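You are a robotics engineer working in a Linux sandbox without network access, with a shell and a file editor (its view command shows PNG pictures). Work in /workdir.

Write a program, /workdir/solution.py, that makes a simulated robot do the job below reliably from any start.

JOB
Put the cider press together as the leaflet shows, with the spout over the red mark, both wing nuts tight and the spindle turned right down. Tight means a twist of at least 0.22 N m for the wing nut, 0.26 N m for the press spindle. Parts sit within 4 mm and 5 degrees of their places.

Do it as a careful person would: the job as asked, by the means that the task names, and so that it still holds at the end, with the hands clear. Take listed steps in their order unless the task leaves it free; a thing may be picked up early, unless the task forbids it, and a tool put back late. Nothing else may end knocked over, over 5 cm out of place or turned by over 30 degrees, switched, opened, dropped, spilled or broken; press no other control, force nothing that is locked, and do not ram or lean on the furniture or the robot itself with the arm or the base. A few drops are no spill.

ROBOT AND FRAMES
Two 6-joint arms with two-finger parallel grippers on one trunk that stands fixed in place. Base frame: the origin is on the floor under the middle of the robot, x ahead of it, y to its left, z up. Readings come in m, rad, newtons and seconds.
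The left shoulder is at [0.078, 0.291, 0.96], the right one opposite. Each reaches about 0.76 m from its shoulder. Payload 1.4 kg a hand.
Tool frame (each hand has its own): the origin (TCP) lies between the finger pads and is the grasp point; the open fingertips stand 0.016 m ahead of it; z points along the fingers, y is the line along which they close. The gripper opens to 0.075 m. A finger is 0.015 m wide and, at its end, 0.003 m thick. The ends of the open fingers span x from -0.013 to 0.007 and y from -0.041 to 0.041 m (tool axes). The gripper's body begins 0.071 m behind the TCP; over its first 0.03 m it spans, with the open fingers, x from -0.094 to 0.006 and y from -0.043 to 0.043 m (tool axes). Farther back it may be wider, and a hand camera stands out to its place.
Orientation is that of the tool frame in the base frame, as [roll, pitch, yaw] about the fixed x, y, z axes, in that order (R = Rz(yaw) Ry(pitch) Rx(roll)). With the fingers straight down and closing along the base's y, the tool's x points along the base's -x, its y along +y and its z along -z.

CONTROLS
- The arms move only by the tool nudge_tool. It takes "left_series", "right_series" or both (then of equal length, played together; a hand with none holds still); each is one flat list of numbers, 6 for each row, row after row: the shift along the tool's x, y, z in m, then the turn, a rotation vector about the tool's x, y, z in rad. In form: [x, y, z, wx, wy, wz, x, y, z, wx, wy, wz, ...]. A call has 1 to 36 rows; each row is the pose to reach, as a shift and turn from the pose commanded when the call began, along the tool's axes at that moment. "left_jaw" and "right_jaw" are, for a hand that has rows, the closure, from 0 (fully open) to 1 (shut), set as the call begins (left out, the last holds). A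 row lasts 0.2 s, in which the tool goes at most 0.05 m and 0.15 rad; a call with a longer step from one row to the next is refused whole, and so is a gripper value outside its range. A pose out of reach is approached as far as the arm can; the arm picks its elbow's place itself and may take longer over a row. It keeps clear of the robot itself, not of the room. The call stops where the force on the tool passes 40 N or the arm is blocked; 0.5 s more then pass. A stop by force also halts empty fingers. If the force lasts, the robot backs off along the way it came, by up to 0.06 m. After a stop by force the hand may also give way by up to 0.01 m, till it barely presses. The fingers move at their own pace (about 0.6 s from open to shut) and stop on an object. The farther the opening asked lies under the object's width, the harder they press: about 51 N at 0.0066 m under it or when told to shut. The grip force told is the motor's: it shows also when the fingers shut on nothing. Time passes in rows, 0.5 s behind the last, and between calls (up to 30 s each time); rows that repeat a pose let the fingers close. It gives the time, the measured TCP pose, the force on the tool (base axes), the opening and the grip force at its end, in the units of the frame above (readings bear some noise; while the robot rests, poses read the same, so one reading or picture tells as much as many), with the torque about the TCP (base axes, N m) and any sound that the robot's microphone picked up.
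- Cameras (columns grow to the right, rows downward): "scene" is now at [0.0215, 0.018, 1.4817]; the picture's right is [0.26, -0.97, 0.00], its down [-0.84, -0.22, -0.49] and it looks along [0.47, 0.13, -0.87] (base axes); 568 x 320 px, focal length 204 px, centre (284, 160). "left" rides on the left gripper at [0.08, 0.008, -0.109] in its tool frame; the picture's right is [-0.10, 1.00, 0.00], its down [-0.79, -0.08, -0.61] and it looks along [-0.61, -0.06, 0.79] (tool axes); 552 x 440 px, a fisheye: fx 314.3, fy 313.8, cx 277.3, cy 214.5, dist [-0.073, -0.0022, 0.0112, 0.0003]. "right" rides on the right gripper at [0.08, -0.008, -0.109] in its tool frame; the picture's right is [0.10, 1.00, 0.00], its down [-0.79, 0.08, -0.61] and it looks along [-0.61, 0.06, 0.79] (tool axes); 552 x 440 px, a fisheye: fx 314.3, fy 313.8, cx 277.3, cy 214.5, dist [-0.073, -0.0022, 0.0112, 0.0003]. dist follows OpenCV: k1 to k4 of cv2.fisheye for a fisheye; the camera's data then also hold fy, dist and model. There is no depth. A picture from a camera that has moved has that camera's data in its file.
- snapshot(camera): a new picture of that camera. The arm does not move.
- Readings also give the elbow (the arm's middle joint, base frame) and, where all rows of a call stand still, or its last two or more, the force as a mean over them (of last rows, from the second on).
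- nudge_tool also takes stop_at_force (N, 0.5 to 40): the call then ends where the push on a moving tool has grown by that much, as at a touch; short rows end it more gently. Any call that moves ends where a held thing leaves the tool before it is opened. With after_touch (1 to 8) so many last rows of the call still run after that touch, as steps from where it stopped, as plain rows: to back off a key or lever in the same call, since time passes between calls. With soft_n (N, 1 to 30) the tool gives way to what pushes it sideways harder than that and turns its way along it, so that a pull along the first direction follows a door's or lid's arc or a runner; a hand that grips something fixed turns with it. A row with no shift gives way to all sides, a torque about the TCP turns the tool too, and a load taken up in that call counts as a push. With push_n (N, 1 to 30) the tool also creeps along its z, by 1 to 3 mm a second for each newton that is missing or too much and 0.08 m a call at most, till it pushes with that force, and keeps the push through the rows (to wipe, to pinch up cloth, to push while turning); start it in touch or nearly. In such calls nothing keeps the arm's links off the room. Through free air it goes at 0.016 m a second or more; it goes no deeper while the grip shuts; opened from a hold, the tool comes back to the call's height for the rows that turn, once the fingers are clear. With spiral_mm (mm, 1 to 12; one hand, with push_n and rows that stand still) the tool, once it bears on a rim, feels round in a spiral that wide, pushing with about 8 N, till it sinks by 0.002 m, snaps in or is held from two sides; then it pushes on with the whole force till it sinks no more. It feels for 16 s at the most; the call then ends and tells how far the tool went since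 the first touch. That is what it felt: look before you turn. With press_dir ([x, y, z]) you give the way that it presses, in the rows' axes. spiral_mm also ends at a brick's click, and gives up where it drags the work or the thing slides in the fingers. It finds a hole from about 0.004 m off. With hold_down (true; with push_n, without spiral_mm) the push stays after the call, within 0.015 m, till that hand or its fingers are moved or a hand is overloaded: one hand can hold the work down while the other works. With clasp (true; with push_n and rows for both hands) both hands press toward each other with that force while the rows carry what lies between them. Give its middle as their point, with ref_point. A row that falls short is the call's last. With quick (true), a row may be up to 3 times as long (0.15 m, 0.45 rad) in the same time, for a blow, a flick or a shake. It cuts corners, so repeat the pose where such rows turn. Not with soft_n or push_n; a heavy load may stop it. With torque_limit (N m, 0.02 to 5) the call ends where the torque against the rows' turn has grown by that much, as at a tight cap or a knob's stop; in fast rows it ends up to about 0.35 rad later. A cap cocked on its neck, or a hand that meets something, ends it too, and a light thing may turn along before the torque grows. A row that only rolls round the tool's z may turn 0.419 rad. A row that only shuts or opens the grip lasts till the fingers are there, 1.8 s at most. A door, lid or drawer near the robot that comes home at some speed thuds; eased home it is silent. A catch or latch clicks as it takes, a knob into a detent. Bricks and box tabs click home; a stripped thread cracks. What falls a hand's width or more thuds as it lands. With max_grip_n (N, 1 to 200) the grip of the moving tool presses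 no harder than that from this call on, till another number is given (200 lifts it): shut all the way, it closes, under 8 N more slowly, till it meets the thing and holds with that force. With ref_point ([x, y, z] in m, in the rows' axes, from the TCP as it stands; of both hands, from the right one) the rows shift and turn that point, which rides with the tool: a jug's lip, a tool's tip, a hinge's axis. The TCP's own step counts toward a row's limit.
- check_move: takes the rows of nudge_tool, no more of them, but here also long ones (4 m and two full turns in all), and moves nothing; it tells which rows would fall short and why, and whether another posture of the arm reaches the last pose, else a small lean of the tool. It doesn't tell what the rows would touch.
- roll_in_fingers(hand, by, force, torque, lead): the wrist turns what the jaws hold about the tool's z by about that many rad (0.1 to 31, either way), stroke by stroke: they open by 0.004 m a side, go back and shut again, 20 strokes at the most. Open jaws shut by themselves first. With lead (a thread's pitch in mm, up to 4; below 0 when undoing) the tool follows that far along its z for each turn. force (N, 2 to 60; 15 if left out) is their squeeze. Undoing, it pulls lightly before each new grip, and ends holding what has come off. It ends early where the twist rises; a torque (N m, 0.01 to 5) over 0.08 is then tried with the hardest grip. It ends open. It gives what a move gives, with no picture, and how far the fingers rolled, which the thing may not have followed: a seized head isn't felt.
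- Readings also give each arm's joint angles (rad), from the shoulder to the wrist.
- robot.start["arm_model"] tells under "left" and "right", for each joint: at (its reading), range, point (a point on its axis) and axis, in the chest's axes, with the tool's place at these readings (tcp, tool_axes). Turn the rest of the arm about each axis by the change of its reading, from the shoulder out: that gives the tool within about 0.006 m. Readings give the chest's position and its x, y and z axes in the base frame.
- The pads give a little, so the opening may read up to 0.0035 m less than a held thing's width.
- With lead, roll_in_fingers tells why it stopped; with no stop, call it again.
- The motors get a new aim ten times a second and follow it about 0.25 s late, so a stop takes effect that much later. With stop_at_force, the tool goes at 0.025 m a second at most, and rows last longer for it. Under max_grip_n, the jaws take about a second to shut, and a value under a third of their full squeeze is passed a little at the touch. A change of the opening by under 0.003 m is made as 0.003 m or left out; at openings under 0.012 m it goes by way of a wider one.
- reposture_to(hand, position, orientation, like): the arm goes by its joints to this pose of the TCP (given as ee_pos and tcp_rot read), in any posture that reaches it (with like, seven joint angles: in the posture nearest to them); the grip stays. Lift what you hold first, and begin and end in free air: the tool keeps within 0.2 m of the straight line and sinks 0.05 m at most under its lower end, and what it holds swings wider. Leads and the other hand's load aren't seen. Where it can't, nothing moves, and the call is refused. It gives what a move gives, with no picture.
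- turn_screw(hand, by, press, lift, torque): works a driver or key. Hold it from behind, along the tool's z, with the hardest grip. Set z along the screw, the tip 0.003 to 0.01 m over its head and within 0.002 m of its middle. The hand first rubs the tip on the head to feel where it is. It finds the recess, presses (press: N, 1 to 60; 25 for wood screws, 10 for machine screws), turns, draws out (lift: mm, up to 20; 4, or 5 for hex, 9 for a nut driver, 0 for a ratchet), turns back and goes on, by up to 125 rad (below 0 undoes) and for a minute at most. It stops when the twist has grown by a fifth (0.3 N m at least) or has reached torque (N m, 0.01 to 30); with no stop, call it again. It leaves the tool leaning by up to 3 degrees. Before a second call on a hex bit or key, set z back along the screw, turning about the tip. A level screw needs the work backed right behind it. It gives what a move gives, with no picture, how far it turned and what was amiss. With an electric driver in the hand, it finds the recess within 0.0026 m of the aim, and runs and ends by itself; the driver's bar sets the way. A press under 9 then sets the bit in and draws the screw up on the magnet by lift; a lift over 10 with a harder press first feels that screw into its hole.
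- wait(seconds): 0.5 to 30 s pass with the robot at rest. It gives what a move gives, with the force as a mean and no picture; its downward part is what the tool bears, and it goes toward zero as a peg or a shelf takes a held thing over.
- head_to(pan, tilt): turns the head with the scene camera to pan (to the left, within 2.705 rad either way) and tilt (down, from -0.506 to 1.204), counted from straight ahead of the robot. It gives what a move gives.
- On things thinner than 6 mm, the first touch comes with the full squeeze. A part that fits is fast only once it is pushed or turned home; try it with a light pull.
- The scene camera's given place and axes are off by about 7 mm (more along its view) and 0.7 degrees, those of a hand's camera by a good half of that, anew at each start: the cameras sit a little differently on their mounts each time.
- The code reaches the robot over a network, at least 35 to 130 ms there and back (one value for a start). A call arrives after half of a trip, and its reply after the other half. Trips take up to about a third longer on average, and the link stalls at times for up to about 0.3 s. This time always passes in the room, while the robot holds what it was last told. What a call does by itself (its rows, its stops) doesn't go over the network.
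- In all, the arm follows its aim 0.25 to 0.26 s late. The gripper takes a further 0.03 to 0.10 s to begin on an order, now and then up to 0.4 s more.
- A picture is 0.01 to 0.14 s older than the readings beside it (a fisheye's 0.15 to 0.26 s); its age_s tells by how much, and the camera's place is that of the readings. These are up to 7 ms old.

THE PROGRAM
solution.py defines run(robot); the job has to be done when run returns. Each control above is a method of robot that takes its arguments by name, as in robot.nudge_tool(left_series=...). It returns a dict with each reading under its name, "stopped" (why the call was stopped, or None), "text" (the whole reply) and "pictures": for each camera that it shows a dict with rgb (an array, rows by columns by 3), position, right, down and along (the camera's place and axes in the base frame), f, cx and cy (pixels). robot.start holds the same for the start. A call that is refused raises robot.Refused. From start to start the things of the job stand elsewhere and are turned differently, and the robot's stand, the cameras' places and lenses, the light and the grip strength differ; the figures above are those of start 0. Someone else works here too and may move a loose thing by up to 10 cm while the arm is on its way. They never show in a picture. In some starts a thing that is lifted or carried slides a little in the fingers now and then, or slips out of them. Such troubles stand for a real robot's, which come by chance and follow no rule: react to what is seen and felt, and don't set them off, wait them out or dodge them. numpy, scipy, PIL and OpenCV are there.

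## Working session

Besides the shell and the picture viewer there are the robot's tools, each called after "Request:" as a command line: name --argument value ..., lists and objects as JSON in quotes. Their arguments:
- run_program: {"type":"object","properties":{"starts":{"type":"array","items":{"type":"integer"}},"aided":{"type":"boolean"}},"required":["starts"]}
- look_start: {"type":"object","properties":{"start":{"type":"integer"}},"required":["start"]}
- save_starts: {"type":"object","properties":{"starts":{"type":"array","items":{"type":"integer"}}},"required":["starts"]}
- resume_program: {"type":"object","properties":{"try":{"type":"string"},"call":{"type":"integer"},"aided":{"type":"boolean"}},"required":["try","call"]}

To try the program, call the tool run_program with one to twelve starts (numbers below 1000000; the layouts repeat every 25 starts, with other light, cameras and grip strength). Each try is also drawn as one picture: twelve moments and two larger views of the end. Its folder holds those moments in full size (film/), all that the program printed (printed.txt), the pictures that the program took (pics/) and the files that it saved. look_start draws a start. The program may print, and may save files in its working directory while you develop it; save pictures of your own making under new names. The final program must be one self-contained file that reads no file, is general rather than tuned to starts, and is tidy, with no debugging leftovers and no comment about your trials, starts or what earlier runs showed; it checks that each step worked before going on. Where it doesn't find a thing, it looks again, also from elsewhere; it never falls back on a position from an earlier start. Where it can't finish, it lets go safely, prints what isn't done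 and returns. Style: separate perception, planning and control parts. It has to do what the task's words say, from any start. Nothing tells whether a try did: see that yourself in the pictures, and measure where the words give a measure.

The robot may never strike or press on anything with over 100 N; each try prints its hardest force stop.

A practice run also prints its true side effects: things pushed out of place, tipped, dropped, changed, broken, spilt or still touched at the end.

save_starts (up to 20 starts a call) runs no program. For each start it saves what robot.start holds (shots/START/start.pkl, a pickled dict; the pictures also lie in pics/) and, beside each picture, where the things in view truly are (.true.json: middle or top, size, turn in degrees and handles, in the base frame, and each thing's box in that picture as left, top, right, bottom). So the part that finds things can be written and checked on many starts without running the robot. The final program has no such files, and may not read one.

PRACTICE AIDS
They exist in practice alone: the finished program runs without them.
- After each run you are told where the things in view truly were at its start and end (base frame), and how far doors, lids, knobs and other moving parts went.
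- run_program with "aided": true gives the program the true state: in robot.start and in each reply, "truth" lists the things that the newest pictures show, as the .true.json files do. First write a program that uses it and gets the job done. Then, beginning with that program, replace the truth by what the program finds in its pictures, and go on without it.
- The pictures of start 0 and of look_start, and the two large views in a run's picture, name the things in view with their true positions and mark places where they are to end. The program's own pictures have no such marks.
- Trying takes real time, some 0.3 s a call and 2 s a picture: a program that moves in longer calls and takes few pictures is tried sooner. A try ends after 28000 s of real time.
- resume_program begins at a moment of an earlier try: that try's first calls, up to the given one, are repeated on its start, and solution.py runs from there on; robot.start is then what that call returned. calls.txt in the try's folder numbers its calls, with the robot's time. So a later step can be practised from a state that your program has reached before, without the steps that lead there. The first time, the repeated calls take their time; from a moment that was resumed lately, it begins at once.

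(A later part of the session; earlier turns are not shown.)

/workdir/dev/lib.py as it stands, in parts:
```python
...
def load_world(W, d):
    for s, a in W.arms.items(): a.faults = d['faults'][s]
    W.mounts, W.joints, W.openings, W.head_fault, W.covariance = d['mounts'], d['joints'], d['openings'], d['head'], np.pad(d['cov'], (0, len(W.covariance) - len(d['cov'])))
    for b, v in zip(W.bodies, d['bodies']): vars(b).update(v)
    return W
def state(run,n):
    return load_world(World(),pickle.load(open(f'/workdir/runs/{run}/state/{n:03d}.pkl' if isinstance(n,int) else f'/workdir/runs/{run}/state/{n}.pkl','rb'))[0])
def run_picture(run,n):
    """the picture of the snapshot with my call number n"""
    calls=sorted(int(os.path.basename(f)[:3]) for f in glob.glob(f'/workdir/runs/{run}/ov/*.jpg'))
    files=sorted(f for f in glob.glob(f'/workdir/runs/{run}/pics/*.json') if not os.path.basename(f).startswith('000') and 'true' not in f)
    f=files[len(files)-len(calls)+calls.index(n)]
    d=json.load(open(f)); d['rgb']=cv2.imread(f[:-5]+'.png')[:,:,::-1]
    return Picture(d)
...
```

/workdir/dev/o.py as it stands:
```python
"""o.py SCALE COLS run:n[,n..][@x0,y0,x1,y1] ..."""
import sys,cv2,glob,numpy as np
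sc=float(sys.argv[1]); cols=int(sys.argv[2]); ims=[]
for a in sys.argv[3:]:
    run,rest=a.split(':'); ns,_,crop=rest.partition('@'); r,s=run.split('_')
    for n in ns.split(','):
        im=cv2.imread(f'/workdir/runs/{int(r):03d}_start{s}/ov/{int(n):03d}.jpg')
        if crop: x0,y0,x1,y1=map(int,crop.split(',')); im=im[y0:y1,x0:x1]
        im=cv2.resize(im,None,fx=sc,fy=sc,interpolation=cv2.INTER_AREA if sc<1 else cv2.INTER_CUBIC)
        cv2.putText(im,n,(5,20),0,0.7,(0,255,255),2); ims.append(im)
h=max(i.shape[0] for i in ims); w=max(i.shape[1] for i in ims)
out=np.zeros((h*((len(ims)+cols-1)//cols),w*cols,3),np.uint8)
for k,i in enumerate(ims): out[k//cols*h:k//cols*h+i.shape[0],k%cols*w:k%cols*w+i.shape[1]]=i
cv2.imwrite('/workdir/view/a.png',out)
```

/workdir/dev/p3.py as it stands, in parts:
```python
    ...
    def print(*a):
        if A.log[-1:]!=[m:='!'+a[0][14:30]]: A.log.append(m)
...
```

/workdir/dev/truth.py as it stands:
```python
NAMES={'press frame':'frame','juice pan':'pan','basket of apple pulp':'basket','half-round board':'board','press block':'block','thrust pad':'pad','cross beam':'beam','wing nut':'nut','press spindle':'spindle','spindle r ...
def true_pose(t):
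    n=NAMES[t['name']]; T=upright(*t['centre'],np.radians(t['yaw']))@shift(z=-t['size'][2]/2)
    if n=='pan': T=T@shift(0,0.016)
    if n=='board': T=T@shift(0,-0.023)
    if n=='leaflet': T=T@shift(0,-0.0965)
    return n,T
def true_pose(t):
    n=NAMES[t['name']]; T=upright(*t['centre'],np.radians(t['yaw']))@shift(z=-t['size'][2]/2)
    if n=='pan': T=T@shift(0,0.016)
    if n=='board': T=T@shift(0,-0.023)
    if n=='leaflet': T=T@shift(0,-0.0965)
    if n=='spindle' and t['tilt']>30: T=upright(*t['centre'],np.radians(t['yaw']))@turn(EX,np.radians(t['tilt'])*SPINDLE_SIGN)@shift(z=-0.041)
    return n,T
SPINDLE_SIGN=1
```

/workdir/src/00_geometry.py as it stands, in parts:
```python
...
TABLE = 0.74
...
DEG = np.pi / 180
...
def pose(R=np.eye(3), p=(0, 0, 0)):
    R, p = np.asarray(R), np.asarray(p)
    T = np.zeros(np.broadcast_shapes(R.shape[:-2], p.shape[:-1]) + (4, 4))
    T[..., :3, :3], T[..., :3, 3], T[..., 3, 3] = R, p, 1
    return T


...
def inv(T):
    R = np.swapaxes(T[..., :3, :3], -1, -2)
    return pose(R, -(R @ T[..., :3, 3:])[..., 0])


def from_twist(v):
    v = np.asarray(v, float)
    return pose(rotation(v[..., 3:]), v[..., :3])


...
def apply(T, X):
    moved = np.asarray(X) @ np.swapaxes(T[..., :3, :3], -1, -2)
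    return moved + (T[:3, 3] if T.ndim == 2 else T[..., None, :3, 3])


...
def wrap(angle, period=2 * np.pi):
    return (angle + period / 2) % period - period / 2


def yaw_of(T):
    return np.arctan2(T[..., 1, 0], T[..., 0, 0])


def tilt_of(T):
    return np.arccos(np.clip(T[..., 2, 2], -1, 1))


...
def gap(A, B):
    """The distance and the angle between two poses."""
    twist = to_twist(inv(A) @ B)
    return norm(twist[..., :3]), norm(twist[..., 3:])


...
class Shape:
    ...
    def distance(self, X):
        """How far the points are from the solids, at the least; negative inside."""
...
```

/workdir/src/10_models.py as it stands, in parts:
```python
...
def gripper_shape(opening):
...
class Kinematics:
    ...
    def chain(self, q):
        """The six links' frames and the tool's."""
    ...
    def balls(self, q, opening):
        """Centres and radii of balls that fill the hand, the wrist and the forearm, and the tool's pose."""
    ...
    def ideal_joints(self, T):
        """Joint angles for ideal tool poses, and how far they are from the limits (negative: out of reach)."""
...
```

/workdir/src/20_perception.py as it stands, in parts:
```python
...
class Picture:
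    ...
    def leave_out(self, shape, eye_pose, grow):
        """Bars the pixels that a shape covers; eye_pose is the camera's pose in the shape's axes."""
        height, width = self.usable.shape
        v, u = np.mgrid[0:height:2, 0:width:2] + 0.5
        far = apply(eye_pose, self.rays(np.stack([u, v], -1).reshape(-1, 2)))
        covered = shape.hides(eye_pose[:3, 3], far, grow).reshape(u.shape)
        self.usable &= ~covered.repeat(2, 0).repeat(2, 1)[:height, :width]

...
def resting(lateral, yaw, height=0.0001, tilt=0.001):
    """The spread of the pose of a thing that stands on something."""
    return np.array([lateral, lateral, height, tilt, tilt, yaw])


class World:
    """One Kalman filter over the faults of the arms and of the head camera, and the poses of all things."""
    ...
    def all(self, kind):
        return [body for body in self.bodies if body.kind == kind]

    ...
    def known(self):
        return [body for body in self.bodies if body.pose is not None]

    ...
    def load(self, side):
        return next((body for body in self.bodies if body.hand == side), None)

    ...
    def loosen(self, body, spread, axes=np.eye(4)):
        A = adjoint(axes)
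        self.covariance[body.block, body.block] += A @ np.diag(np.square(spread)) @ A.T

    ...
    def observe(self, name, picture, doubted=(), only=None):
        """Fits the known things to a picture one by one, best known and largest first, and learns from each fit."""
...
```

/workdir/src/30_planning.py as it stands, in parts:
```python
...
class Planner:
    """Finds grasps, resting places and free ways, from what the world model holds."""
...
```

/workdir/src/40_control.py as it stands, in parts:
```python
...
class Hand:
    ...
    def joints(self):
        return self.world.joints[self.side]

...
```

```bash
cd /workdir && cat > dev/y1.py <<'E'
exec(open('/workdir/dev/lib.py').read())
run=sys.argv[1]; kind=sys.argv[2]; idx=int(sys.argv[3]) if len(sys.argv)>3 else 0
calls=sorted(int(os.path.basename(f)[:3]) for f in glob.glob(f'/workdir/runs/{run}/ov/*.jpg'))
import re
log=open(f'/workdir/runs/{run}/log.txt').read()
times={int(a):int(b) for a,b in re.findall(r'^#(\d+) (\d+)s',log,re.M)}
out=[]; last=None
for n in calls:
    try: w,name,_=pickle.load(open(f'/workdir/runs/{run}/state/{n:03d}.pkl','rb'))
    except Exception: continue
    W=load_world(World(),w); b=W.all(kind)[idx]
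    if not b.fitted or name=='scene' or b.hand: continue
    if last and n-last<12 and n>260: continue
    last=n
    p=run_picture(run,n); p.leave_out(gripper_shape(W.openings[name]),W.mounts[name],0.0015)
    W.observe(name,p); W.loosen(b,resting(0.0015,0.06)); W.observe(name,p,only=[b])
    if b.support and b.support>0.5:
        T=inv(W['frame'].pose)@b.pose; out.append(f"{n}({times.get(n-1,times.get(n-2))}s):{wrap(yaw_of(T),np.pi)/DEG:.1f}")
print(run,' '.join(out))
E
python3 dev/y1.py 021_start100 block & python3 dev/y1.py 021_start108 block; wait; python3 dev/y1.py 021_start104 block & python3 dev/y1.py 021_start114 block; wait
```

```text
021_start108 200(501s):0.2 214(530s):0.2 218(535s):0.3 221(538s):0.4 223(541s):0.3 227(546s):0.5 240(577s):-0.1 244(582s):-0.6 246(584s):-0.3 248(586s):-0.1 252(592s):0.4 274(645s):1.1 292(683s):0.7 308(720s):0.7 324(759s):0.4 341(793s):0.7 356(825s):0.7 371(857s):1.0 387(888s):1.0 404(927s):1.2 419(961s):1.4 436(1000s):1.9 453(1032s):1.5 481(1088s):1.8 514(1187s):2.8 528(1228s):0.5 544(1271s):0.6 558(1314s):1.6 573(1352s):3.2 617(1435s):3.1 652(1528s):3.9 669(1561s):3.3 689(1609s):3.8 704(1643s):4.0 719(1673s):4.3 735(1703s):4.2 749(1728s):4.3
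021_start100 174(373s):-0.0 185(398s):-0.1 189(404s):-0.1 191(406s):-0.2 193(408s):-0.1 195(411s):-0.0 199(416s):-0.3 220(453s):-0.4 222(455s):-0.3 226(461s):-0.2 238(488s):-0.1 241(493s):-0.2 243(495s):-0.2 248(509s):0.5 250(516s):0.8 274(578s):1.8 291(619s):2.2 326(699s):3.4 343(741s):3.7 373(815s):3.8 391(856s):3.9 439(948s):4.5 455(984s):4.8 471(1018s):4.7 487(1052s):5.1 504(1084s):4.9 521(1118s):5.1 538(1154s):5.4 554(1186s):5.3 570(1221s):5.4 584(1254s):5.5 602(1289s):5.5 618(1330s):2.5 631(1351s):5.2 686(1483s):5.3 721(1572s):4.2 740(1616s):6.1 757(1658s):6.2
021_start114 234(551s):0.3 247(587s):0.5 250(591s):0.4 252(594s):0.4 256(598s):-3.5 258(604s):-3.6 270(619s):-3.5 297(661s):-3.6 343(771s):-3.3 359(816s):-2.7 374(860s):-2.9 389(905s):-2.1 404(950s):-2.5 419(985s):-2.2 445(1038s):-2.2 461(1083s):-1.7 490(1169s):-2.6 563(1337s):-0.9 578(1361s):-0.7 591(1395s):-0.8 607(1431s):-1.0 641(1511s):0.6 655(1546s):-0.7 671(1586s):0.0 686(1621s):-0.5
021_start104 177(459s):-0.2 187(485s):-0.1 190(489s):-0.1 192(492s):-0.1 194(495s):-0.2 198(500s):0.3 209(524s):0.2 213(530s):-0.0 215(532s):-0.2 219(539s):0.0 231(565s):-0.3 235(571s):-0.2 242(593s):0.0 249(616s):0.3 256(638s):0.1 270(682s):0.6 285(727s):0.3 302(777s):0.7 318(823s):1.0 334(859s):0.8 365(915s):1.3 462(1183s):2.4 491(1231s):2.4 507(1265s):2.5 522(1297s):2.4 537(1330s):2.5 552(1362s):1.9 567(1393s):3.8 583(1427s):2.7 598(1460s):3.4 613(1492s):3.7 628(1523s):3.5
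```

```bash
cd /workdir && cat > dev/w.sh <<'E'
#!/bin/bash
# w.sh run from to : the log between two call numbers
awk -v a=$2 -v b=$3 '/^#[0-9]+/{n=substr($1,2)+0} n>=a&&n<=b' /workdir/runs/$1/log.txt | sed 's/  */ /g; s/\[ /[/g; s/ \]/]/g; s/ M \[[^]]*\]//; s/\. / /g; s/\.\]/]/g' | cut -c1-${4:-150}
E
chmod +x dev/w.sh; cat > dev/e.sh <<'E'
#!/bin/bash
# e.sh run : events with call numbers
awk '/^#[0-9]+/{n=substr($1,2)+0} /PRINT|!!/{print n, $0}' /workdir/runs/$1/log.txt | cut -c1-90
E
chmod +x dev/e.sh; for s in 100 101 104 106 107 108 112 114 116 120; do echo "$s: $(dev/e.sh 021_start$s | grep -v "put together\|not found\|!!" | sed 's/PRINT Trying again: the //' | tr '\n' ' ')"; done
```

```text
100: 
101: 130 left hand met something. 169 block slipped out of the fingers. 591 spindle isn't where it should be. 
104: 
106: 133 block slipped out of the fingers. 
107: 33 pan isn't where it should be. 76 basket slipped out of the fingers. 228 beam slipped out of the fingers. 626 PRINT Trying again: a pose is out of the left arm's reach. 649 spindle isn't where it should be. 
108: 40 left arm was stopped on its way: the arm fell short. 54 pan slipped out of the fingers. 254 nut isn't where it should be. 
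112: 471 nut isn't where it should be. 861 PRINT Giving up: the nut didn't get into its place. Not done: nut, spindle. 
114: 103 board isn't where it should be. 111 board isn't where it should be. 117 board isn't where it should be. 123 board isn't where it should be. 129 board isn't where it should be. 139 board isn't where it should be. 211 block isn't where it should be. 
116: 190 beam slipped out of the fingers. 685 spindle calls for another grasp. 
120: 194 left hand met something. 479 spindle isn't where it should be. 
```

```bash
cd /workdir && dev/w.sh 021_start112 448 472; echo; dev/w.sh 021_start101 158 172
```

```text
#448 1024s l n4 [-1.6 0.1 21.7] [0.2 -0.2 -0.1] F [-3 4 1] w 55.8 
#449 1026s l n5 [-0.6 0.5 19.9] [0 -0.1 -0.4] F [-2 4 1] w 55.8 
 see#450 fra0.63 lea0.96 spi0.19 nut0.59 0.7s
#451 1029s l n1 [0 0 0] [0 0 0] {'jaw': 1.0} F [-1 2 0] w 38.8 
#452 1030s l n6 [-8.5 -1.1 -28.2] [0 -0.2 0.2] F [3 -2 -2] w 38.8 
 see#453 fra0.55 lea0.97 spi0.31 nut*0.62(1.8mm,1.8) 1.3s
#454 1039s l n23 [177.8 169.6 -249.8] [-17.6 1.2 -69.6] F [-8 0 -3] w 38.8 
 see#455 fra0.61 lea0.93 pan0.57 bas0.49 bea0.79 res0.91 boa0.50 boa0.53 blo0.60 spi0.57 pad0.74 nut0.61 nut*0.65(0.9mm,0.4) 1.3s
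#456 1042s l n5 [3.5 1.5 12.3] [-0.4 -0.1 -0.4] F [4 -1 0] w 38.8 
#457 1043s l n2 [-0.6 0.2 -0.9] [-0.1 -0.3 -0.1] F [6 -1 1] w 38.8 
#458 1044s l n2 [-0.5 0 -0.8] [-0.1 -0.2 -0.1] F [0 0 -4] w 38.8 
 see#459 fra0.60 lea0.93 pan0.55 bas0.51 bea0.81 boa0.60 boa0.52 blo0.58 spi0.60 pad0.65 nut0.57 nut*0.70(2.3mm,1.8) 1.9s
#460 1048s l n4 [0.5 0.3 -2.7] [0 1.6 -0.1] F [-7 1 -4] w 38.8 
#461 1049s l n2 [0.2 -0.2 1] [0.1 0.4 0.1] F [-7 1 -2] w 38.8 
#462 1050s l n2 [0.5 -0.2 0.6] [0.2 0.2 0.2] F [-6 0 -2] w 38.8 
 see#463 fra0.64 lea0.86 pan0.58 bas0.50 bea0.79 boa0.59 boa0.54 blo0.62 spi0.52 pad0.69 nut0.56 nut*0.70(0.6mm,0.2) 0.9s
#464 1052s l n2 [0.7 -0.4 0.4] [0.1 0.2 -0] F [2 -1 1] w 38.8 
 see#465 fra0.60 lea0.85 pan0.61 bas0.51 bea0.81 boa0.59 boa0.56 blo0.62 spi0.48 pad0.73 nut0.58 nut*0.69(0.2mm,0.0) 0.9s
> line_up [-103.5 -0.1 210.4] yaw 165 tilt 0.2 
#466 1055s l n4 [1.3 -0.4 6.4] [0.1 -0 0] F [6 -1 10] w 38.8 
#467 1059s l n15 [2.3 2.7 -1.6] [14.2 0.7 68.5] {'torque_limit': 0.17} F [4 -1 8] w 38.8 
> twist 70 of 70 limit 0.17 firm False 
#468 1060s l n1 [0 0 0] [0 0 0] {'jaw': 0.25} F [-4 2 -3] w 55.8 
#469 1062s l n4 [-0.4 0.2 -24] [0.1 -0.1 -0] F [-5 0 -3] w 55.8 
 see#470 fra0.65 lea0.96 pan0.45 bas0.44 bea0.69 res0.88 boa0.16 blo0.66 nut0.61(5.3mm,1.9) 0.8s
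> let_go nut [-107.1 -0.6 205.8] yaw 94 tilt 0.3 TRUE [-102 -1 200] yaw 92 tilt 0 
> transfer nut l w18 lean 15 final True 
#471 1068s l n16 [-4.4 -8.2 -6.7] [-20.4 -3.6 -86.1] {'jaw': 0.55} F [4 -2 2] w 34.0 
 see#472 fra0.61 lea0.86 pan0.65 bas0.52 bea0.86 res0.87 boa0.72 boa0.50 blo0.56 spi0.60 pad0.73 nut0.54 nut0.22 1.1s
PRINT Trying again: the nut isn't where it should be.

#158 374s l n3 [0.9 -0.3 3.5] [0.1 -0 0.1] F [0 3 8] w 10.9 
#159 375s l n1 [0 0 0] [0 0 0] {'jaw': 0.63} F [3 -1 4] w 28.1 
#160 377s l n6 [-0.7 -1 -40.3] [0.1 0.1 0.1] F [0 1 -2] w 28.1 
 see#161 fra0.67 pan0.52 bas0.35 res0.91 boa0.22 boa0.65(1.1mm,0.5) 2.4s
> let_go board [-1.1 0.2 102.3] yaw -180 tilt 0.1 TRUE [-1 0 102] yaw 180 tilt 0 
== saved fit7 call 161
> fit board done at 377s real 914 cpu 164 
> transfer block l w44 lean 0 final True 
#162 389s l n36 [319.5 -62.7 59] [-10.8 6.9 -121.6] {'jaw': 0.2} F [-9 10 0] w 60.1 
#163 390s l n1 [-0 0 0] [0 -0 0] {'jaw': 0.2} F [-6 8 1] w 60.1 
 see#164 fra0.56 bea0.83 blo0.87 pad0.79 nut0.48 1.2s
#165 393s l n4 [-3 -1 21] [0.1 -0.6 0.2] F [0 0 2] w 60.1 
#166 394s l n5 [-0.1 0.2 20.5] [-0.2 -0.1 0] F [-4 5 1] w 60.1 
 see#167 bea0.86 blo0.80 pad0.76 nut0.51 1.1s
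#168 397s l n1 [0 0 0] [0 0 0] {'jaw': 1.0} F [-5 8 1] w 43.4 
#169 399s l n6 [0.1 2.1 -28.9] [-0.2 -0.1 0.3] F [-4 6 -1] w 0.0 stopped in row 6 (left hand): the held thing left the tool; 
PRINT Trying again: the block slipped out of the fingers.
#170 400s l n1 [0 0 0] [0 0 0] {'jaw': 0.2} F [-1 2 -1] w 60.1 
#171 402s l n6 [0.1 0.7 -38.5] [0.1 0 0] F [-3 4 -1] w 60.1 
#172 410s l n31 [-33.5 5 -121.7] [-32.4 17.8 160.7] {'jaw': 0.0} F [-8 5 -1] w 74.9 
 see#173 fra0.63 lea0.97 pan0.56 bas0.42 bea0.89 pad0.63 nut0.60 0.2s
> search #173 left FLPBBRBBbSPNN [36 -10 108] (3s)
```

```bash
cd /workdir && python3 dev/o.py 0.9 3 21_112:465,470,472@330,200,800,620 && for a in "106 127 134" "107 70 77" "107 222 229" "108 33 55" "116 184 191"; do set -- $a; echo "== $1"; dev/w.sh 021_start$1 $2 $3 130 | grep -v "see#\|==" | tail -$([ $1 = 108 ] && echo 28 || echo 4); done
```

```text
== 106
#132 355s r n1 [0 0 0] [0 0 0] {'jaw': 1.0} F [-1 0 0] w 43.3 
#133 357s r n6 [-1.2 -1.5 -29.4] [0.1 0.1 -0] F [3 2 -1] w 0.0 stopped in row 5 (right hand): the held thing left the tool; 
PRINT Trying again: the block slipped out of the fingers.
#134 358s r n1 [0 0 0] [0 0 0] {'jaw': 0.2} F [-2 0 0] w 60.3 
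== 107
#74 227s l n6 [-3.6 -0.4 -29.5] [0.2 0.1 -0.1] F [0 -1 -8] w 8.1 
#76 236s l n18 [300 7.4 -64.4] [-0.9 -0.7 -16.6] F [0 0 0] w 0.0 stopped in row 7 (left hand): the held thing left the tool; 
PRINT Trying again: the basket slipped out of the fingers.
#77 237s l n1 [0 0 0] [0 0 0] {'jaw': 0.69} F [0 0 0] w 23.0 
== 107
#226 539s l n6 [0.8 0.3 -29.1] [0 -0 -0.2] F [1 -1 -6] w 31.8 
#228 543s l n18 [280.6 107.9 -191] [0.5 0.1 -9.6] F [0 -1 0] w 0.0 stopped in row 5 (left hand): the held thing left the tool; 
PRINT Trying again: the beam slipped out of the fingers.
#229 545s l n1 [0 0 0] [0 0 0] {'jaw': 0.36} F [-1 1 -1] w 47.6 
== 108
#33 152s l n4 [-3.3 -3.4 17.6] [0.3 -0.3 0.1] F [0 -1 1] w 19.1 
#34 154s l n5 [-1.3 -1.4 20.9] [0.2 -0.3 -0] F [-1 -1 2] w 19.1 
#36 156s l n2 [-0.6 -0.4 0.6] [-0.1 -0 -0.2] F [-4 -2 2] w 19.1 
#37 157s l n1 [0 0 0] [0 0 0] {'jaw': 1.0} F [1 0 3] w 3.2 
#38 158s l n6 [-12.1 1.1 -27.6] [0.1 0.1 0.1] F [0 0 -5] w 3.2 
#40 193s l n36 [120.8 277.9 -129.7] [-57.8 -2.5 -154.6] F [2 -2 0] w 3.2 
PRINT Trying again: the left arm was stopped on its way: the arm fell short.
#41 199s l n14 [-116.7 126.1 165.6] [-3.1 -3.1 -11.3] F [2 -2 -1] w 3.2 
#43 202s l n6 [6.2 2.3 25.6] [0.1 -0.6 -0.3] F [-3 -1 0] w 3.2 
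#44 204s l n4 [2.1 -0.3 5.7] [-0.2 -0.2 -0.1] F [-1 0 9] w 3.2 
#45 205s l n1 [0 0 0] [0 0 0] {'jaw': 0.75} F [0 0 1] w 19.1 
#46 207s l n6 [0.9 -1.9 -42.5] [0.8 -0.1 0.3] F [2 0 -3] w 19.1 
> let_go pan [-251.1 -61.6 0.6] yaw 96 tilt 0.2 TRUE [-250 -63 0] yaw 96 tilt 0 
> transfer pan l w3 lean 8 final True 
#48 211s l n6 [-36.9 149 4.2] [5 15 16.4] {'jaw': 0.75} F [-4 -4 1] w 19.1 
#50 213s l n4 [-0.7 -3.3 23.7] [0.7 0.2 0.2] F [-2 -1 2] w 19.1 
#51 215s l n5 [0.1 1.2 20.3] [0.2 -0.2 -0.3] F [-2 -1 2] w 19.1 
#53 217s l n1 [0 0 0] [0 0 0] {'jaw': 1.0} F [-1 -2 3] w 3.2 
#54 219s l n6 [-3.7 -1.9 -29.8] [0.2 0.1 -0.3] F [2 0 -2] w 0.0 stopped in row 6 (left hand): the held thing left the tool; 
PRINT Trying again: the pan slipped out of the fingers.
#55 220s l n1 [0 0 0] [0 0 0] {'jaw': 0.75} F [0 0 -1] w 19.1 
== 116
#188 455s r n6 [-15.3 -0.4 -25.3] [-0.2 0.1 0.1] F [1 0 -7] w 32.0 
#190 460s r n14 [19.1 203.9 -20.7] [10.4 -1.3 18.6] F [1 0 0] w 0.0 stopped in row 5 (right hand): the held thing left the tool; 
PRINT Trying again: the beam slipped out of the fingers.
#191 461s r n1 [0 0 0] [0 0 0] {'jaw': 0.36} F [-3 -1 -1] w 47.6 
```

View /workdir/view/a.png

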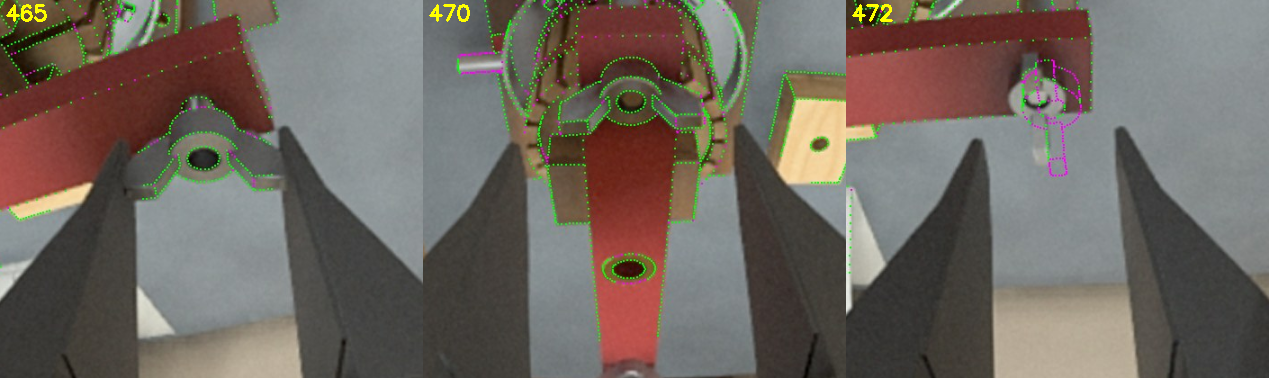

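```bash
cd /workdir && dev/w.sh 021_start114 96 112 140 | grep -v "^#"; sed -n '40,41p' runs/021_start108/calls.txt | cut -c1-300; python3 dev/o.py 0.55 3 21_114:100,104,112,118,124,130
```

```text
 see#101 fra0.63 lea0.60 pan0.65 bas0.56 bea0.80 res0.76 boa0.63(1.5mm,0.1) blo0.87 spi0.57 pad0.80 nut0.45 nut0.54 2.3s
> let_go board [-0.1 0.2 102.3] yaw -180 tilt 0.2 TRUE [-1 0 102] yaw -179 tilt 0 
== saved fit6 call 101
> fit board done at 255s real 673 cpu 125 
> transfer board l w12 lean 0 final False (4s)
 see#104 fra0.41 pan0.50 bas0.66 bea0.67 boa0.04 pad0.51 0.3s
PRINT Trying again: the board isn't where it should be.
 see#106 fra0.52 bea0.83 pad0.72 nut0.58 nut0.65 0.1s
> search #106 left FLPBBRBbBSPNN [25 -19 104] (2s)
 see#108 fra0.47 lea0.78 bea0.90 boa0.79 pad0.73 nut0.61 nut0.46 0.3s
> search #108 left FLPBBRBbBSPNN [17 -8 100] 
 see#110 fra0.77 lea0.83 pan0.51 bea0.91 boa0.78 blo0.89 nut0.61 nut0.52 0.2s
> search #110 left FLPBBRBBBSPNN [31 -5 108] 
== saved survey110 call 110
> survey done at 284s real 720 cpu 134 
> transfer board l w12 lean 0 final False (3s)
 see#112 fra0.45 pan0.49 bas0.59 bea0.72 boa0.08 pad0.68 0.4s
PRINT Trying again: the board isn't where it should be.
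40 193.0 s nudge_tool
41 199.3 s nudge_tool[ WARN:0@0.011] global loadsave.cpp:275 findDecoder imread_('/workdir/runs/021_start114/ov/100.jpg'): can't open/read file: check file path/integrity
Traceback (most recent call last):
  File "/workdir/dev/o.py", line 9, in <module>
    im=cv2.resize(im,None,fx=sc,fy=sc,interpolation=cv2.INTER_AREA if sc<1 else cv2.INTER_CUBIC)
cv2.error: OpenCV(4.12.0) /io/opencv/modules/imgproc/src/resize.cpp:4208: error: (-215:Assertion failed) !ssize.empty() in function 'resize'
```

View /workdir/view/a.png

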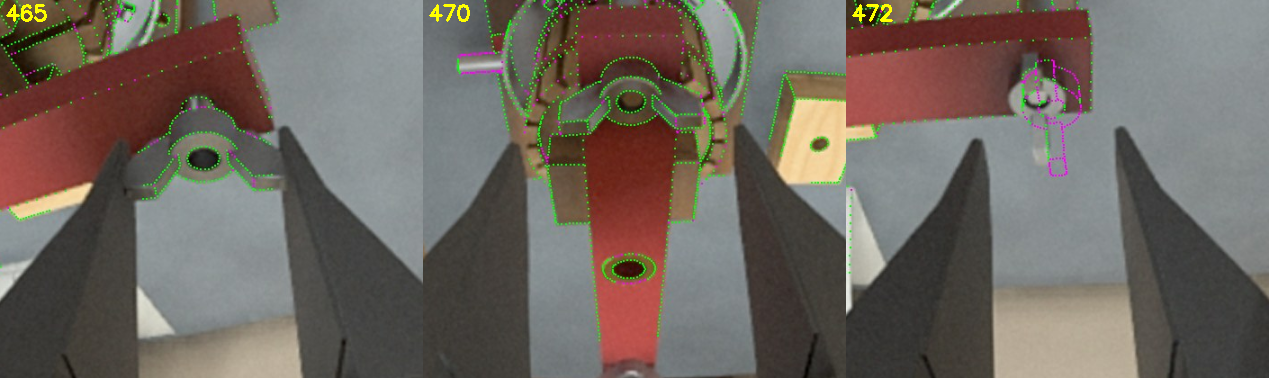

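```bash
cd /workdir && python3 dev/o.py 0.4 3 21_114:104,112,118,124,130,140 && dev/w.sh 021_start114 128 160 110 | grep -v "^#\|==\|search"
```

```text
 see#130 fra0.49 pan0.45 bas0.65 bea0.72 boa0.07 pad0.80 0.4s
PRINT Trying again: the board isn't where it should be.
 see#132 bea0.95 blo0.90 spi0.45 nut0.67 0.2s
 see#135 fra0.53 lea0.70 bea0.92 res0.86 boa0.58 blo0.87 spi0.57 nut0.61 nut0.59 0.3s
 see#137 fra0.61 lea0.48 pan0.56 bas0.57 bea0.89 res0.79 boa0.79 boa0.72 blo0.87 spi0.59 pad0.70 nut0.59 nut0.
> survey done at 357s real 857 cpu 170 
> transfer board l w12 lean 0 final False (3s)
 see#140 fra0.48 pan0.49 bas0.64 bea0.69 boa0.07 pad0.79 0.4s
PRINT Trying again: the board isn't where it should be.
 see#142 fra0.66 pan0.76 bea0.91 pad0.69 nut0.54 0.2s
 see#145 fra0.58 lea0.22 pan0.54 bas0.56 bea0.89 res0.82 boa0.72 boa0.74 spi0.57 pad0.69 nut0.62 nut0.62 0.3s
> survey done at 384s real 902 cpu 178 
> transfer board l w12 lean 0 final False (3s)
 see#148 fra0.42 pan0.47 bas0.57 bea0.50 pad0.78 0.2s
 see#151 pan0.08 bas0.30 0.1s
 see#157 fra0.40 pan0.47 bas0.57 bea0.78 0.2s
 see#160 fra0.89 lea0.62 res0.84 boa*0.73(1.7mm,0.3) 0.8s
```

View /workdir/view/a.png

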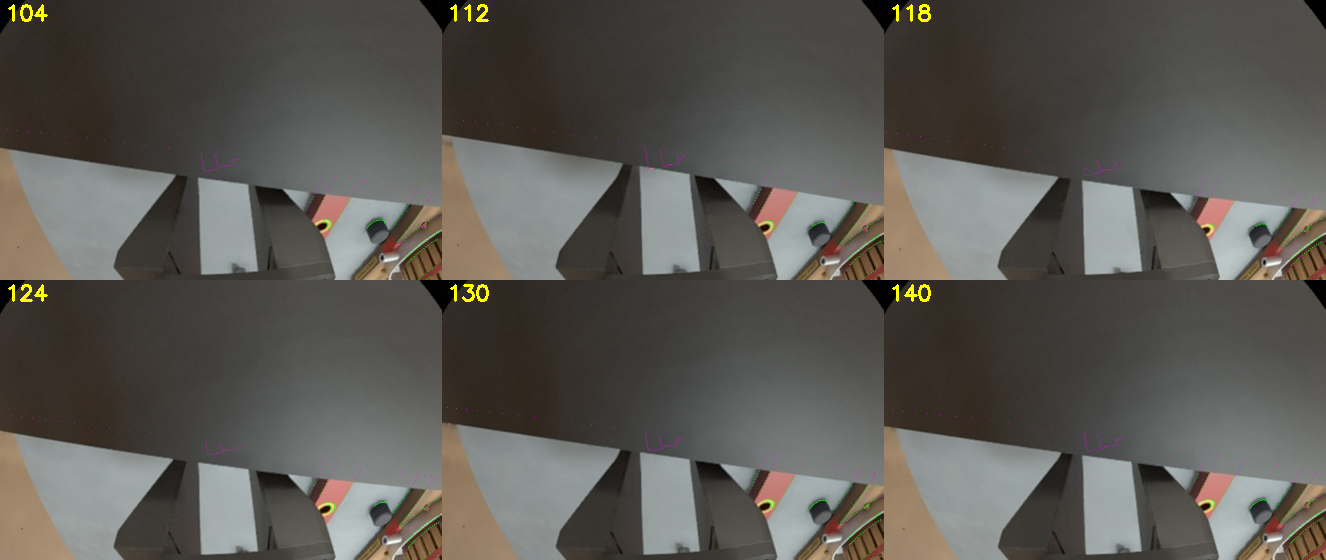

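```bash
cd /workdir && cat > dev/y2.py <<'E'
exec(open('/workdir/dev/lib.py').read())
a=state('021_start108',39); b=state('021_start108',42); arm=a.arms['left']
tw=lambda *v: from_twist(np.r_[np.array(v[:3])/1e3,np.array(v[3:])*DEG])
A=arm.chain(a.joints['left'])[-1]@tw(120.8,277.9,-129.7,-57.8,-2.5,-154.6)
B=arm.chain(b.joints['left'])[-1]@inv(tw(-116.7,126.1,165.6,-3.1,-3.1,-11.3))
print(a.joints['left']); print(arm.ideal_joints(A),A[:3,3]); print(arm.ideal_joints(B),B[:3,3]); print(gap(A,B))
E
python3 dev/y2.py; dev/w.sh 021_start101 122 134 130; dev/w.sh 021_start120 186 197 130
```

```text
[-0.528  0.65   1.758  0.782  1.953  1.6  ]
(array([ 0.304, -0.31 ,  2.52 ,  0.789,  1.245, -0.936]), np.float64(0.534499168034055)) [0.227 0.227 0.869]
(array([ 0.351, -0.516,  2.456,  0.934,  1.674,  0.405]), np.float64(0.5975001299610825)) [0.214 0.244 0.914]
(np.float64(0.04879012402363037), np.float64(1.3420353791311783))
#123 314s l n24 [-81.2 241.2 -106.3] [-2 -1.1 -107.4] F [-5 0 -2] w 11.2 
 see#124 fra0.67 pan0.56 bas0.50 res0.92 boa0.73 boa*0.74(0.6mm,0.5) 1.3s
#125 317s l n5 [0.2 -0.6 13.2] [0.1 -0.3 0.1] F [0 1 2] w 11.2 
#126 318s l n2 [-0.1 -0.2 1.5] [0.1 -0.1 0.1] F [1 1 2] w 11.2 
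 see#127 fra0.65 pan0.57 bas0.49 res0.89 boa0.73 boa*0.65(0.6mm,0.1) 0.7s
> line_up [-1 0.5 123.4] yaw 180 tilt 0.4 
#128 321s l n6 [0.4 0.8 9.1] [-0.2 0.1 0.1] F [3 0 8] w 11.2 
 see#129 fra0.69 pan0.56 bas0.48 res0.91 boa0.69 boa*0.58(1.0mm,0.4) 0.9s
> enters True [0 0.5 116.5] yaw 180 tilt 0.6 
#130 324s l n5 [0.1 0.3 10.6] [0 -0.3 -0.2] F [-3 1 25] w 11.2 
PRINT Trying again: the left hand met something.
#131 334s l n25 [-225.4 82.8 76.3] [-0.8 -1.7 0.9] F [-3 -2 0] w 11.2 
 see#132 fra0.54 boa*0.68(0.7mm,0.8) 0.8s
#133 337s l n6 [1.1 0.7 26.4] [-0.2 0.9 0.2] F [0 -1 1] w 11.2 
#134 338s l n4 [0.5 0.1 5.3] [0 0.3 0] F [-2 0 9] w 11.2 
#186 422s l n2 [-0.9 0.5 0.8] [0 -0.2 0] F [-3 -8 14] w 48.5 
#187 423s l n2 [-0.6 0.3 0.8] [0 -0.2 0] F [-2 -10 12] w 48.5 
#188 425s l n1 [0 0 0] [0 0 0] {'jaw': 1.0} F [1 -8 11] w 31.7 
#189 427s l n6 [18.8 0.4 -24.8] [-0.2 0.5 0.2] F [0 0 -5] w 31.7 
 see#190 fra0.47 pan0.43 bas0.49 bea*0.87(3.8mm,0.7) 0.8s
#191 440s l n36 [221.2 176.8 -125.7] [71.2 -22.8 -139] F [6 1 -1] w 31.7 
#192 442s l n5 [-7.2 37.7 3.2] [-5.5 7.3 -17.2] F [5 0 -1] w 31.7 
 see#193 fra0.74 lea0.66 pan0.69 bas0.46 bea*0.85(3.2mm,2.6) res0.83 boa0.62 blo0.55 spi0.43 pad0.66 1.4s
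#194 446s l n7 [-0.3 8.6 10] [-1.2 4.9 0.5] F [5 1 -1] w 31.7 
!! line_up: the left hand met something
PRINT Trying again: the left hand met something.
#195 450s l n14 [-161.9 -196.4 111] [7.9 -0.6 -11.4] F [0 1 -2] w 31.7 
 see#196 fra0.62 pan0.44 bas0.52 bea*0.90(1.8mm,2.4) spi0.40 0.9s
#197 453s l n5 [-14.2 -7.5 16.4] [1.2 3.6 -0.6] F [-8 -3 -1] w 31.7 
```

```bash
cd /workdir && dev/w.sh 021_start120 178 186 130; python3 dev/o.py 0.42 3 21_120:185,190,193 21_106:184,186,190;  dev/w.sh 021_start106 172 192 130
```

```text
#178 413s l n16 [-189.8 -79.6 159.5] [8.1 29.6 -24.5] {'jaw': 0.36} F [-1 2 3] w 48.8 
 see#179 fra0.53 pan0.44 bas0.46 bea0.90 1.1s
#180 416s l n4 [1.3 -1.1 20.2] [0.2 0.5 0.1] F [-1 0 2] w 48.8 
#181 417s l n5 [-2.1 1.4 20.4] [-0.1 -0.3 -0] F [-2 -1 6] w 48.5 
#182 418s l n2 [-0.9 -0.3 1] [-0.1 -0.3 0.1] F [2 -8 8] w 48.8 
#183 419s l n2 [-1 -0.1 0.8] [0.1 -0.1 0.1] F [2 -7 9] w 48.8 
 see#184 fra0.45 pan0.38 bea0.86 0.7s
#185 421s l n2 [0.6 0.6 1.8] [0.2 0.1 -0.1] F [1 -10 8] w 48.5 
#186 422s l n2 [-0.9 0.5 0.8] [0 -0.2 0] F [-3 -8 14] w 48.5 
#172 447s l n2 [-0.5 0.1 0.2] [-0.1 -0.1 -0] F [-1 0 2] w 43.3 
 see#173 fra0.60 pan0.62 bas0.55 bea0.83 res0.74 boa0.80 boa0.76 blo*0.78(0.5mm,0.1) spi0.56 pad0.76 nut0.45 nut0.42 0.8s
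> line_up [0.5 -0.3 137.7] yaw 0 tilt 0.4 
#174 450s l n3 [0.9 -0.2 4.7] [0.2 0.1 0.1] F [-2 0 4] w 43.3 
#175 451s l n1 [0 0 0] [0 0 0] {'jaw': 0.2} F [0 1 0] w 60.3 
#176 453s l n6 [-0 -0.3 -41.8] [-0.2 -0.1 0] F [1 -1 -2] w 60.3 
 see#177 fra0.62 lea0.58 pan0.68 bas0.50 bea0.79 res0.81 boa0.72 boa0.77 blo0.76 spi0.60 pad0.76 nut0.48 nut0.37 2.1s
> let_go block [0.3 -0.9 134.1] yaw 0 tilt 0.1 TRUE [0 -1 134] yaw 0 tilt 0 
== saved fit8 call 177
> fit block done at 453s real 1131 cpu 205 
> transfer pad r w30 lean 8 final False (4s)
#178 464s l n13 [185.1 261.6 -141.7] [-9.2 -4.7 -56.9] {'jaw': 0.0} F [2 3 1] w 75.1 
#179 468s r n16 [104.4 410.8 228.6] [-14.1 2.2 -69.1] {'jaw': 0.39} F [0 0 2] w 45.9 
 see#180 fra0.83 pan0.74 bea0.95 res0.90 spi0.53 pad0.74 nut0.72 nut0.65 1.0s
#181 470s r n4 [0.9 0.3 23] [-0.2 0.2 -0.2] F [-6 -2 2] w 45.9 
#182 472s r n5 [0.3 0.7 20] [-0.1 -0.2 -0] F [0 1 2] w 45.9 
 see#183 bea0.94 res0.91 spi0.55 pad0.69 nut0.35 nut0.62 0.9s
#184 475s r n1 [0 0 0] [0 0 0] {'jaw': 1.0} F [-1 0 3] w 28.9 
#185 476s r n6 [-4.6 -0.9 -29.5] [0 -0.1 -0.2] F [0 0 -4] w 28.9 
 see#186 fra0.83 pan0.75 bea0.95 res0.93 spi0.56 pad*0.76(1.0mm,0.1) nut0.71 nut0.59 0.5s
#187 481s r n14 [151.2 178.6 -30.6] [-9.8 -1.5 -67.5] F [3 3 -4] w 28.9 
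 see#188 bea0.91 res0.84 pad*0.76(1.7mm,0.3) nut0.69 0.5s
#189 483s r n6 [1.1 1.1 26] [0.2 -0.3 -0.3] F [-1 -2 1] w 28.9 
#190 484s r n4 [2.1 0.5 6.9] [-0.1 0.1 0.3] F [-1 0 5] w 28.9 
#191 485s r n1 [0 0 0] [0 0 0] {'jaw': 0.39} F [0 0 2] w 45.9 
#192 487s r n6 [-0.8 -1.3 -41] [0.1 0.1 -0.3] F [-1 1 -2] w 45.9 
 see#193 bea0.90 res0.83 pad0.70(1.0mm,0.0) nut0.73 0.7s
> let_go pad [-317.5 81.6 0.1] yaw -146 tilt 0.1 TRUE [-317 81 0] yaw -43 tilt 0 
> transfer pad l w30 lean 0 final True (2s)[ WARN:0@0.018] global loadsave.cpp:275 findDecoder imread_('/workdir/runs/021_start120/ov/185.jpg'): can't open/read file: check file path/integrity
Traceback (most recent call last):
  File "/workdir/dev/o.py", line 9, in <module>
    im=cv2.resize(im,None,fx=sc,fy=sc,interpolation=cv2.INTER_AREA if sc<1 else cv2.INTER_CUBIC)
cv2.error: OpenCV(4.12.0) /io/opencv/modules/imgproc/src/resize.cpp:4208: error: (-215:Assertion failed) !ssize.empty() in function 'resize'
```

```bash
cd /workdir && sed -i "s/        im=cv2.imread(f'\/workdir\/runs\/{int(r):03d}_start{s}\/ov\/{int(n):03d}.jpg')/        have=[int(f[-7:-4]) if f[-8]=='\/' else int(f[-8:-4]) for f in glob.glob(f'\/workdir\/runs\/{int(r):03d}_start{s}\/ov\/*.jpg')]; n=str(min(have,key=lambda h:abs(h-int(n)))); im=cv2.imread(f'\/workdir\/runs\/{int(r):03d}_start{s}\/ov\/{int(n):03d}.jpg')/" dev/o.py && dev/w.sh 021_start106 198 216 120; python3 dev/o.py 0.42 3 21_120:179,184,190 21_106:205,209,214
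```

```text
#198 506s l n5 [-1.2 1.3 19.9] [-0.2 -0.1 0] F [-1 -1 1] w 45.9 
 see#199 pad0.81 nut0.67 0.7s
#200 508s l n1 [0 0 0] [0 0 0] {'jaw': 1.0} F [4 -7 0] w 28.9 
#201 510s l n6 [1 -0.8 -27.7] [-0.3 -0.1 0] F [-1 0 -3] w 28.9 
 see#202 pad*0.82(1.0mm,0.2) nut0.66 0.5s
#203 517s l n24 [328.9 6.8 -132.2] [1.7 -0.2 -101] F [0 -1 0] w 28.9 
 see#204 fra0.67 pan0.66 bas0.55 bea0.80 res0.80 boa0.82 boa0.77 blo0.68 spi0.66 pad*0.65(0.8mm,0.1) nut0.52 nut0.46 1.3
#205 520s l n5 [0.1 0.3 12.5] [-0.1 0.2 0.1] F [0 -1 2] w 28.9 
 see#206 fra0.64 pan0.67 bas0.55 bea0.80 res0.82 boa0.81 boa0.76 blo0.72 pad*0.67(0.7mm,0.1) nut0.46 nut0.43 0.6s
> line_up [-0.1 -1.2 160.2] yaw -45 tilt 0.3 
#207 523s l n6 [-0.1 0.3 9.6] [-0.1 -0.4 -0.1] F [6 -2 7] w 28.9 
 see#208 fra0.66 pan0.61 bas0.53 bea0.79 res0.84 boa0.84 boa0.79 blo0.73 pad*0.69(0.5mm,0.2) nut0.47 nut0.34 0.5s
> enters True [0.2 -0.4 152.2] yaw -45 tilt 0.1 
#209 524s l n2 [0.1 0 1.7] [0 -0.3 -0] F [2 1 8] w 28.9 
#210 526s l n1 [0 0 0] [0 0 0] {'jaw': 0.39} F [3 -3 10] w 45.5 
#211 527s l n6 [2.1 -1.5 -43.5] [0.8 -0.1 -0.1] F [0 -1 -2] w 45.9 
 see#212 fra0.66 pan0.66 bas0.54 bea0.79 res0.81 boa0.58 boa0.66 blo0.12 spi0.58 pad0.59(4.3mm,0.1) nut0.50 nut0.50 1.6s
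> let_go pad [4.3 -0.6 149.9] yaw -45 tilt 0.1 TRUE [5 0 150] yaw 57 tilt 0 
> transfer pad l w30 lean 0 final True 
#213 535s l n18 [-1.7 4.3 -1.6] [-0.1 2 105.4] {'jaw': 0.39} F [4 -2 2] w 45.9 
 see#214 fra0.73 lea0.74 pan0.52 bas0.52 bea0.89 res0.86 boa0.67 boa0.55 blo0.14 spi0.52 pad0.67 0.8s
#215 538s l n4 [-1.7 1.9 19.5] [-0.2 0.5 0.2] F [0 1 2] w 45.9 
#216 539s l n5 [0.2 0.5 21] [0 0.1 -0.2] F [2 -1 2] w 45.9 
 see#217 fra0.77 lea0.75 pan0.56 bas0.49 bea0.90 res0.87 boa0.67 boa0.60 blo0.24 spi0.47 pad0.69 0.9s
```

View /workdir/view/a.png

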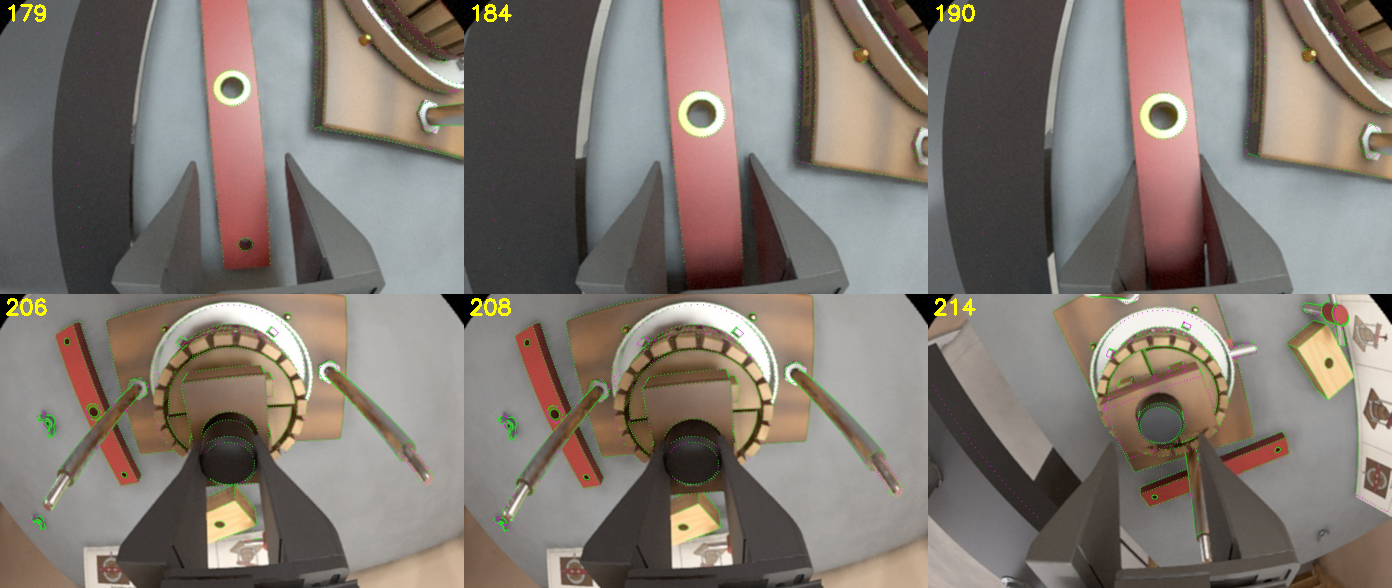

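```bash
cd /workdir && cat > dev/y3.py <<'E'
exec(open('/workdir/dev/lib.py').read())
def near(run,n,side,k=5):
    W=state(run,n); P=Planner(W); arm=W.arms[side]
    c,r,T=arm.balls(W.joints[side],W.openings[side]); out=[]
    for b in W.known():
        if b.hand: continue
        d=b.shape.distance(apply(inv(b.pose),c))-r; i=d.argmin(); out.append((round(d[i]*1e3,1),b.kind,(apply(inv(T),c[i])*1e3).round().tolist(),(c[i]*1e3).round().tolist()))
    print(run,n,W.joints[side],T[:3,3],'table',(c[:,2]-r).min()-TABLE)
    for o in sorted(out)[:k]: print('  ',o)
near('021_start120',184,'left',3); near('021_start106',208,'left',2); near('021_start114',250,'left',2)
W=state('021_start106',208); print(W['pad'].pose[:3,3], tilt_of(W['pad'].pose)/DEG)
E
python3 dev/y3.py; dev/w.sh 021_start114 246 258 120; ls runs/021_start120/film; cat runs/021_start120/printed.txt | head
```

```text
021_start120 184 [ 1.049  0.887  1.731  1.044  1.729 -0.349] [0.217 0.108 0.76 ] table 0.0036477309581912642
   (np.float64(3.4), 'platform', [-8.0, -40.0, -72.0], [185.0, 58.0, 818.0])
   (np.float64(8.4), 'beam', [-64.0, -38.0, -58.0], [195.0, 18.0, 778.0])
   (np.float64(14.7), 'frame', [0.0, 30.0, -14.0], [249.0, 107.0, 772.0])
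021_start106 208 [0.245 0.491 1.488 1.184 1.568 0.116] [0.389 0.209 0.914] table 0.15758343249940987
   (np.float64(1.6), 'block', [3.0, 17.0, 14.0], [388.0, 225.0, 900.0])
   (np.float64(23.1), 'board', [3.0, 17.0, 14.0], [388.0, 225.0, 900.0])
021_start114 250 [ 0.614  0.25   1.786  1.106  1.52  -0.872] [0.327 0.153 0.922] table 0.16594328499387268
   (np.float64(10.0), 'block', [-4.0, 16.0, 14.0], [344.0, 151.0, 908.0])
   (np.float64(32.0), 'board', [-4.0, 16.0, 14.0], [344.0, 151.0, 908.0])
[-0.    -0.     0.022] 179.35899630326034
#246 587s l n17 [78.7 -96.1 -149.8] [-1.3 0.3 -63.7] F [-5 1 -3] w 28.6 
 see#247 fra0.63 lea0.76 pan0.66 bas0.53 bea0.68 res0.86 boa0.29 boa0.75 blo0.72 spi0.62 pad*0.78(1.7mm,2.1) nut0.52 1.3
#248 590s l n5 [1.9 -0.7 12] [0.1 2.2 -0.5] F [0 1 0] w 28.6 
#249 591s l n2 [0.4 0.3 0.7] [-0.1 0.2 0] F [1 0 1] w 28.6 
 see#250 fra0.64 lea0.75 pan0.65 bas0.50 bea0.69 res0.87 boa0.23 boa0.74 blo0.75 spi0.61 pad*0.69(0.7mm,0.4) nut0.55 0.7
> line_up [-0.7 -1 159.5] yaw 135 tilt 1.0 
#251 594s l n6 [0.8 -0.1 9.2] [-0 0.7 0.1] F [-1 1 4] w 28.6 
 see#252 fra0.64 lea0.80 pan0.65 bas0.50 bea0.67 res0.89 boa0.27 boa0.78 blo0.75 spi0.60 pad*0.78(0.7mm,0.2) nut0.75 0.7
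> enters True [-1 0.1 151.4] yaw 135 tilt 0.3 
#253 596s l n2 [-0.2 -0.2 1.8] [0.1 -0.2 0.1] F [2 -2 8] w 28.6 
#254 596s l n1 [0 0 0] [0 0 0] {'jaw': 0.39} F [3 -2 7] w 45.6 
#255 598s l n6 [-2.2 -0.7 -41.5] [-0.4 1 0.1] F [4 -4 2] w 45.6 
 see#256 fra0.65 lea0.74 pan0.67 bas0.53 bea0.72 res0.89 boa0.30 boa0.72 blo0.16 spi0.66 pad0.69(3.6mm,0.1) nut0.54 nut0
> let_go pad [-3.8 -1.1 150.4] yaw 135 tilt 0.3 TRUE [-4 -1 150] yaw -132 tilt 0 
> transfer pad l w30 lean 0 final True (2s)
#257 604s l n3 [1.4 -4.8 -3] [0.4 -3.3 0.3] {'jaw': 0.39} F [4 -4 1] w 45.6 
 see#258 fra0.63 lea0.72 pan0.63 bas0.50 bea0.67 res0.88 boa0.27 boa0.71 blo0.19 spi0.64 pad0.66 nut0.53 1.0s
00_0s.png
01_73s.png
02_115s.png
03_185s.png
04_273s.png
05_380s.png
06_524s.png
07_729s.png
08_1006s.png
09_1182s.png
10_1387s.png
11_1578s.png
The press is put together, and both nuts and the spindle are tight.
```

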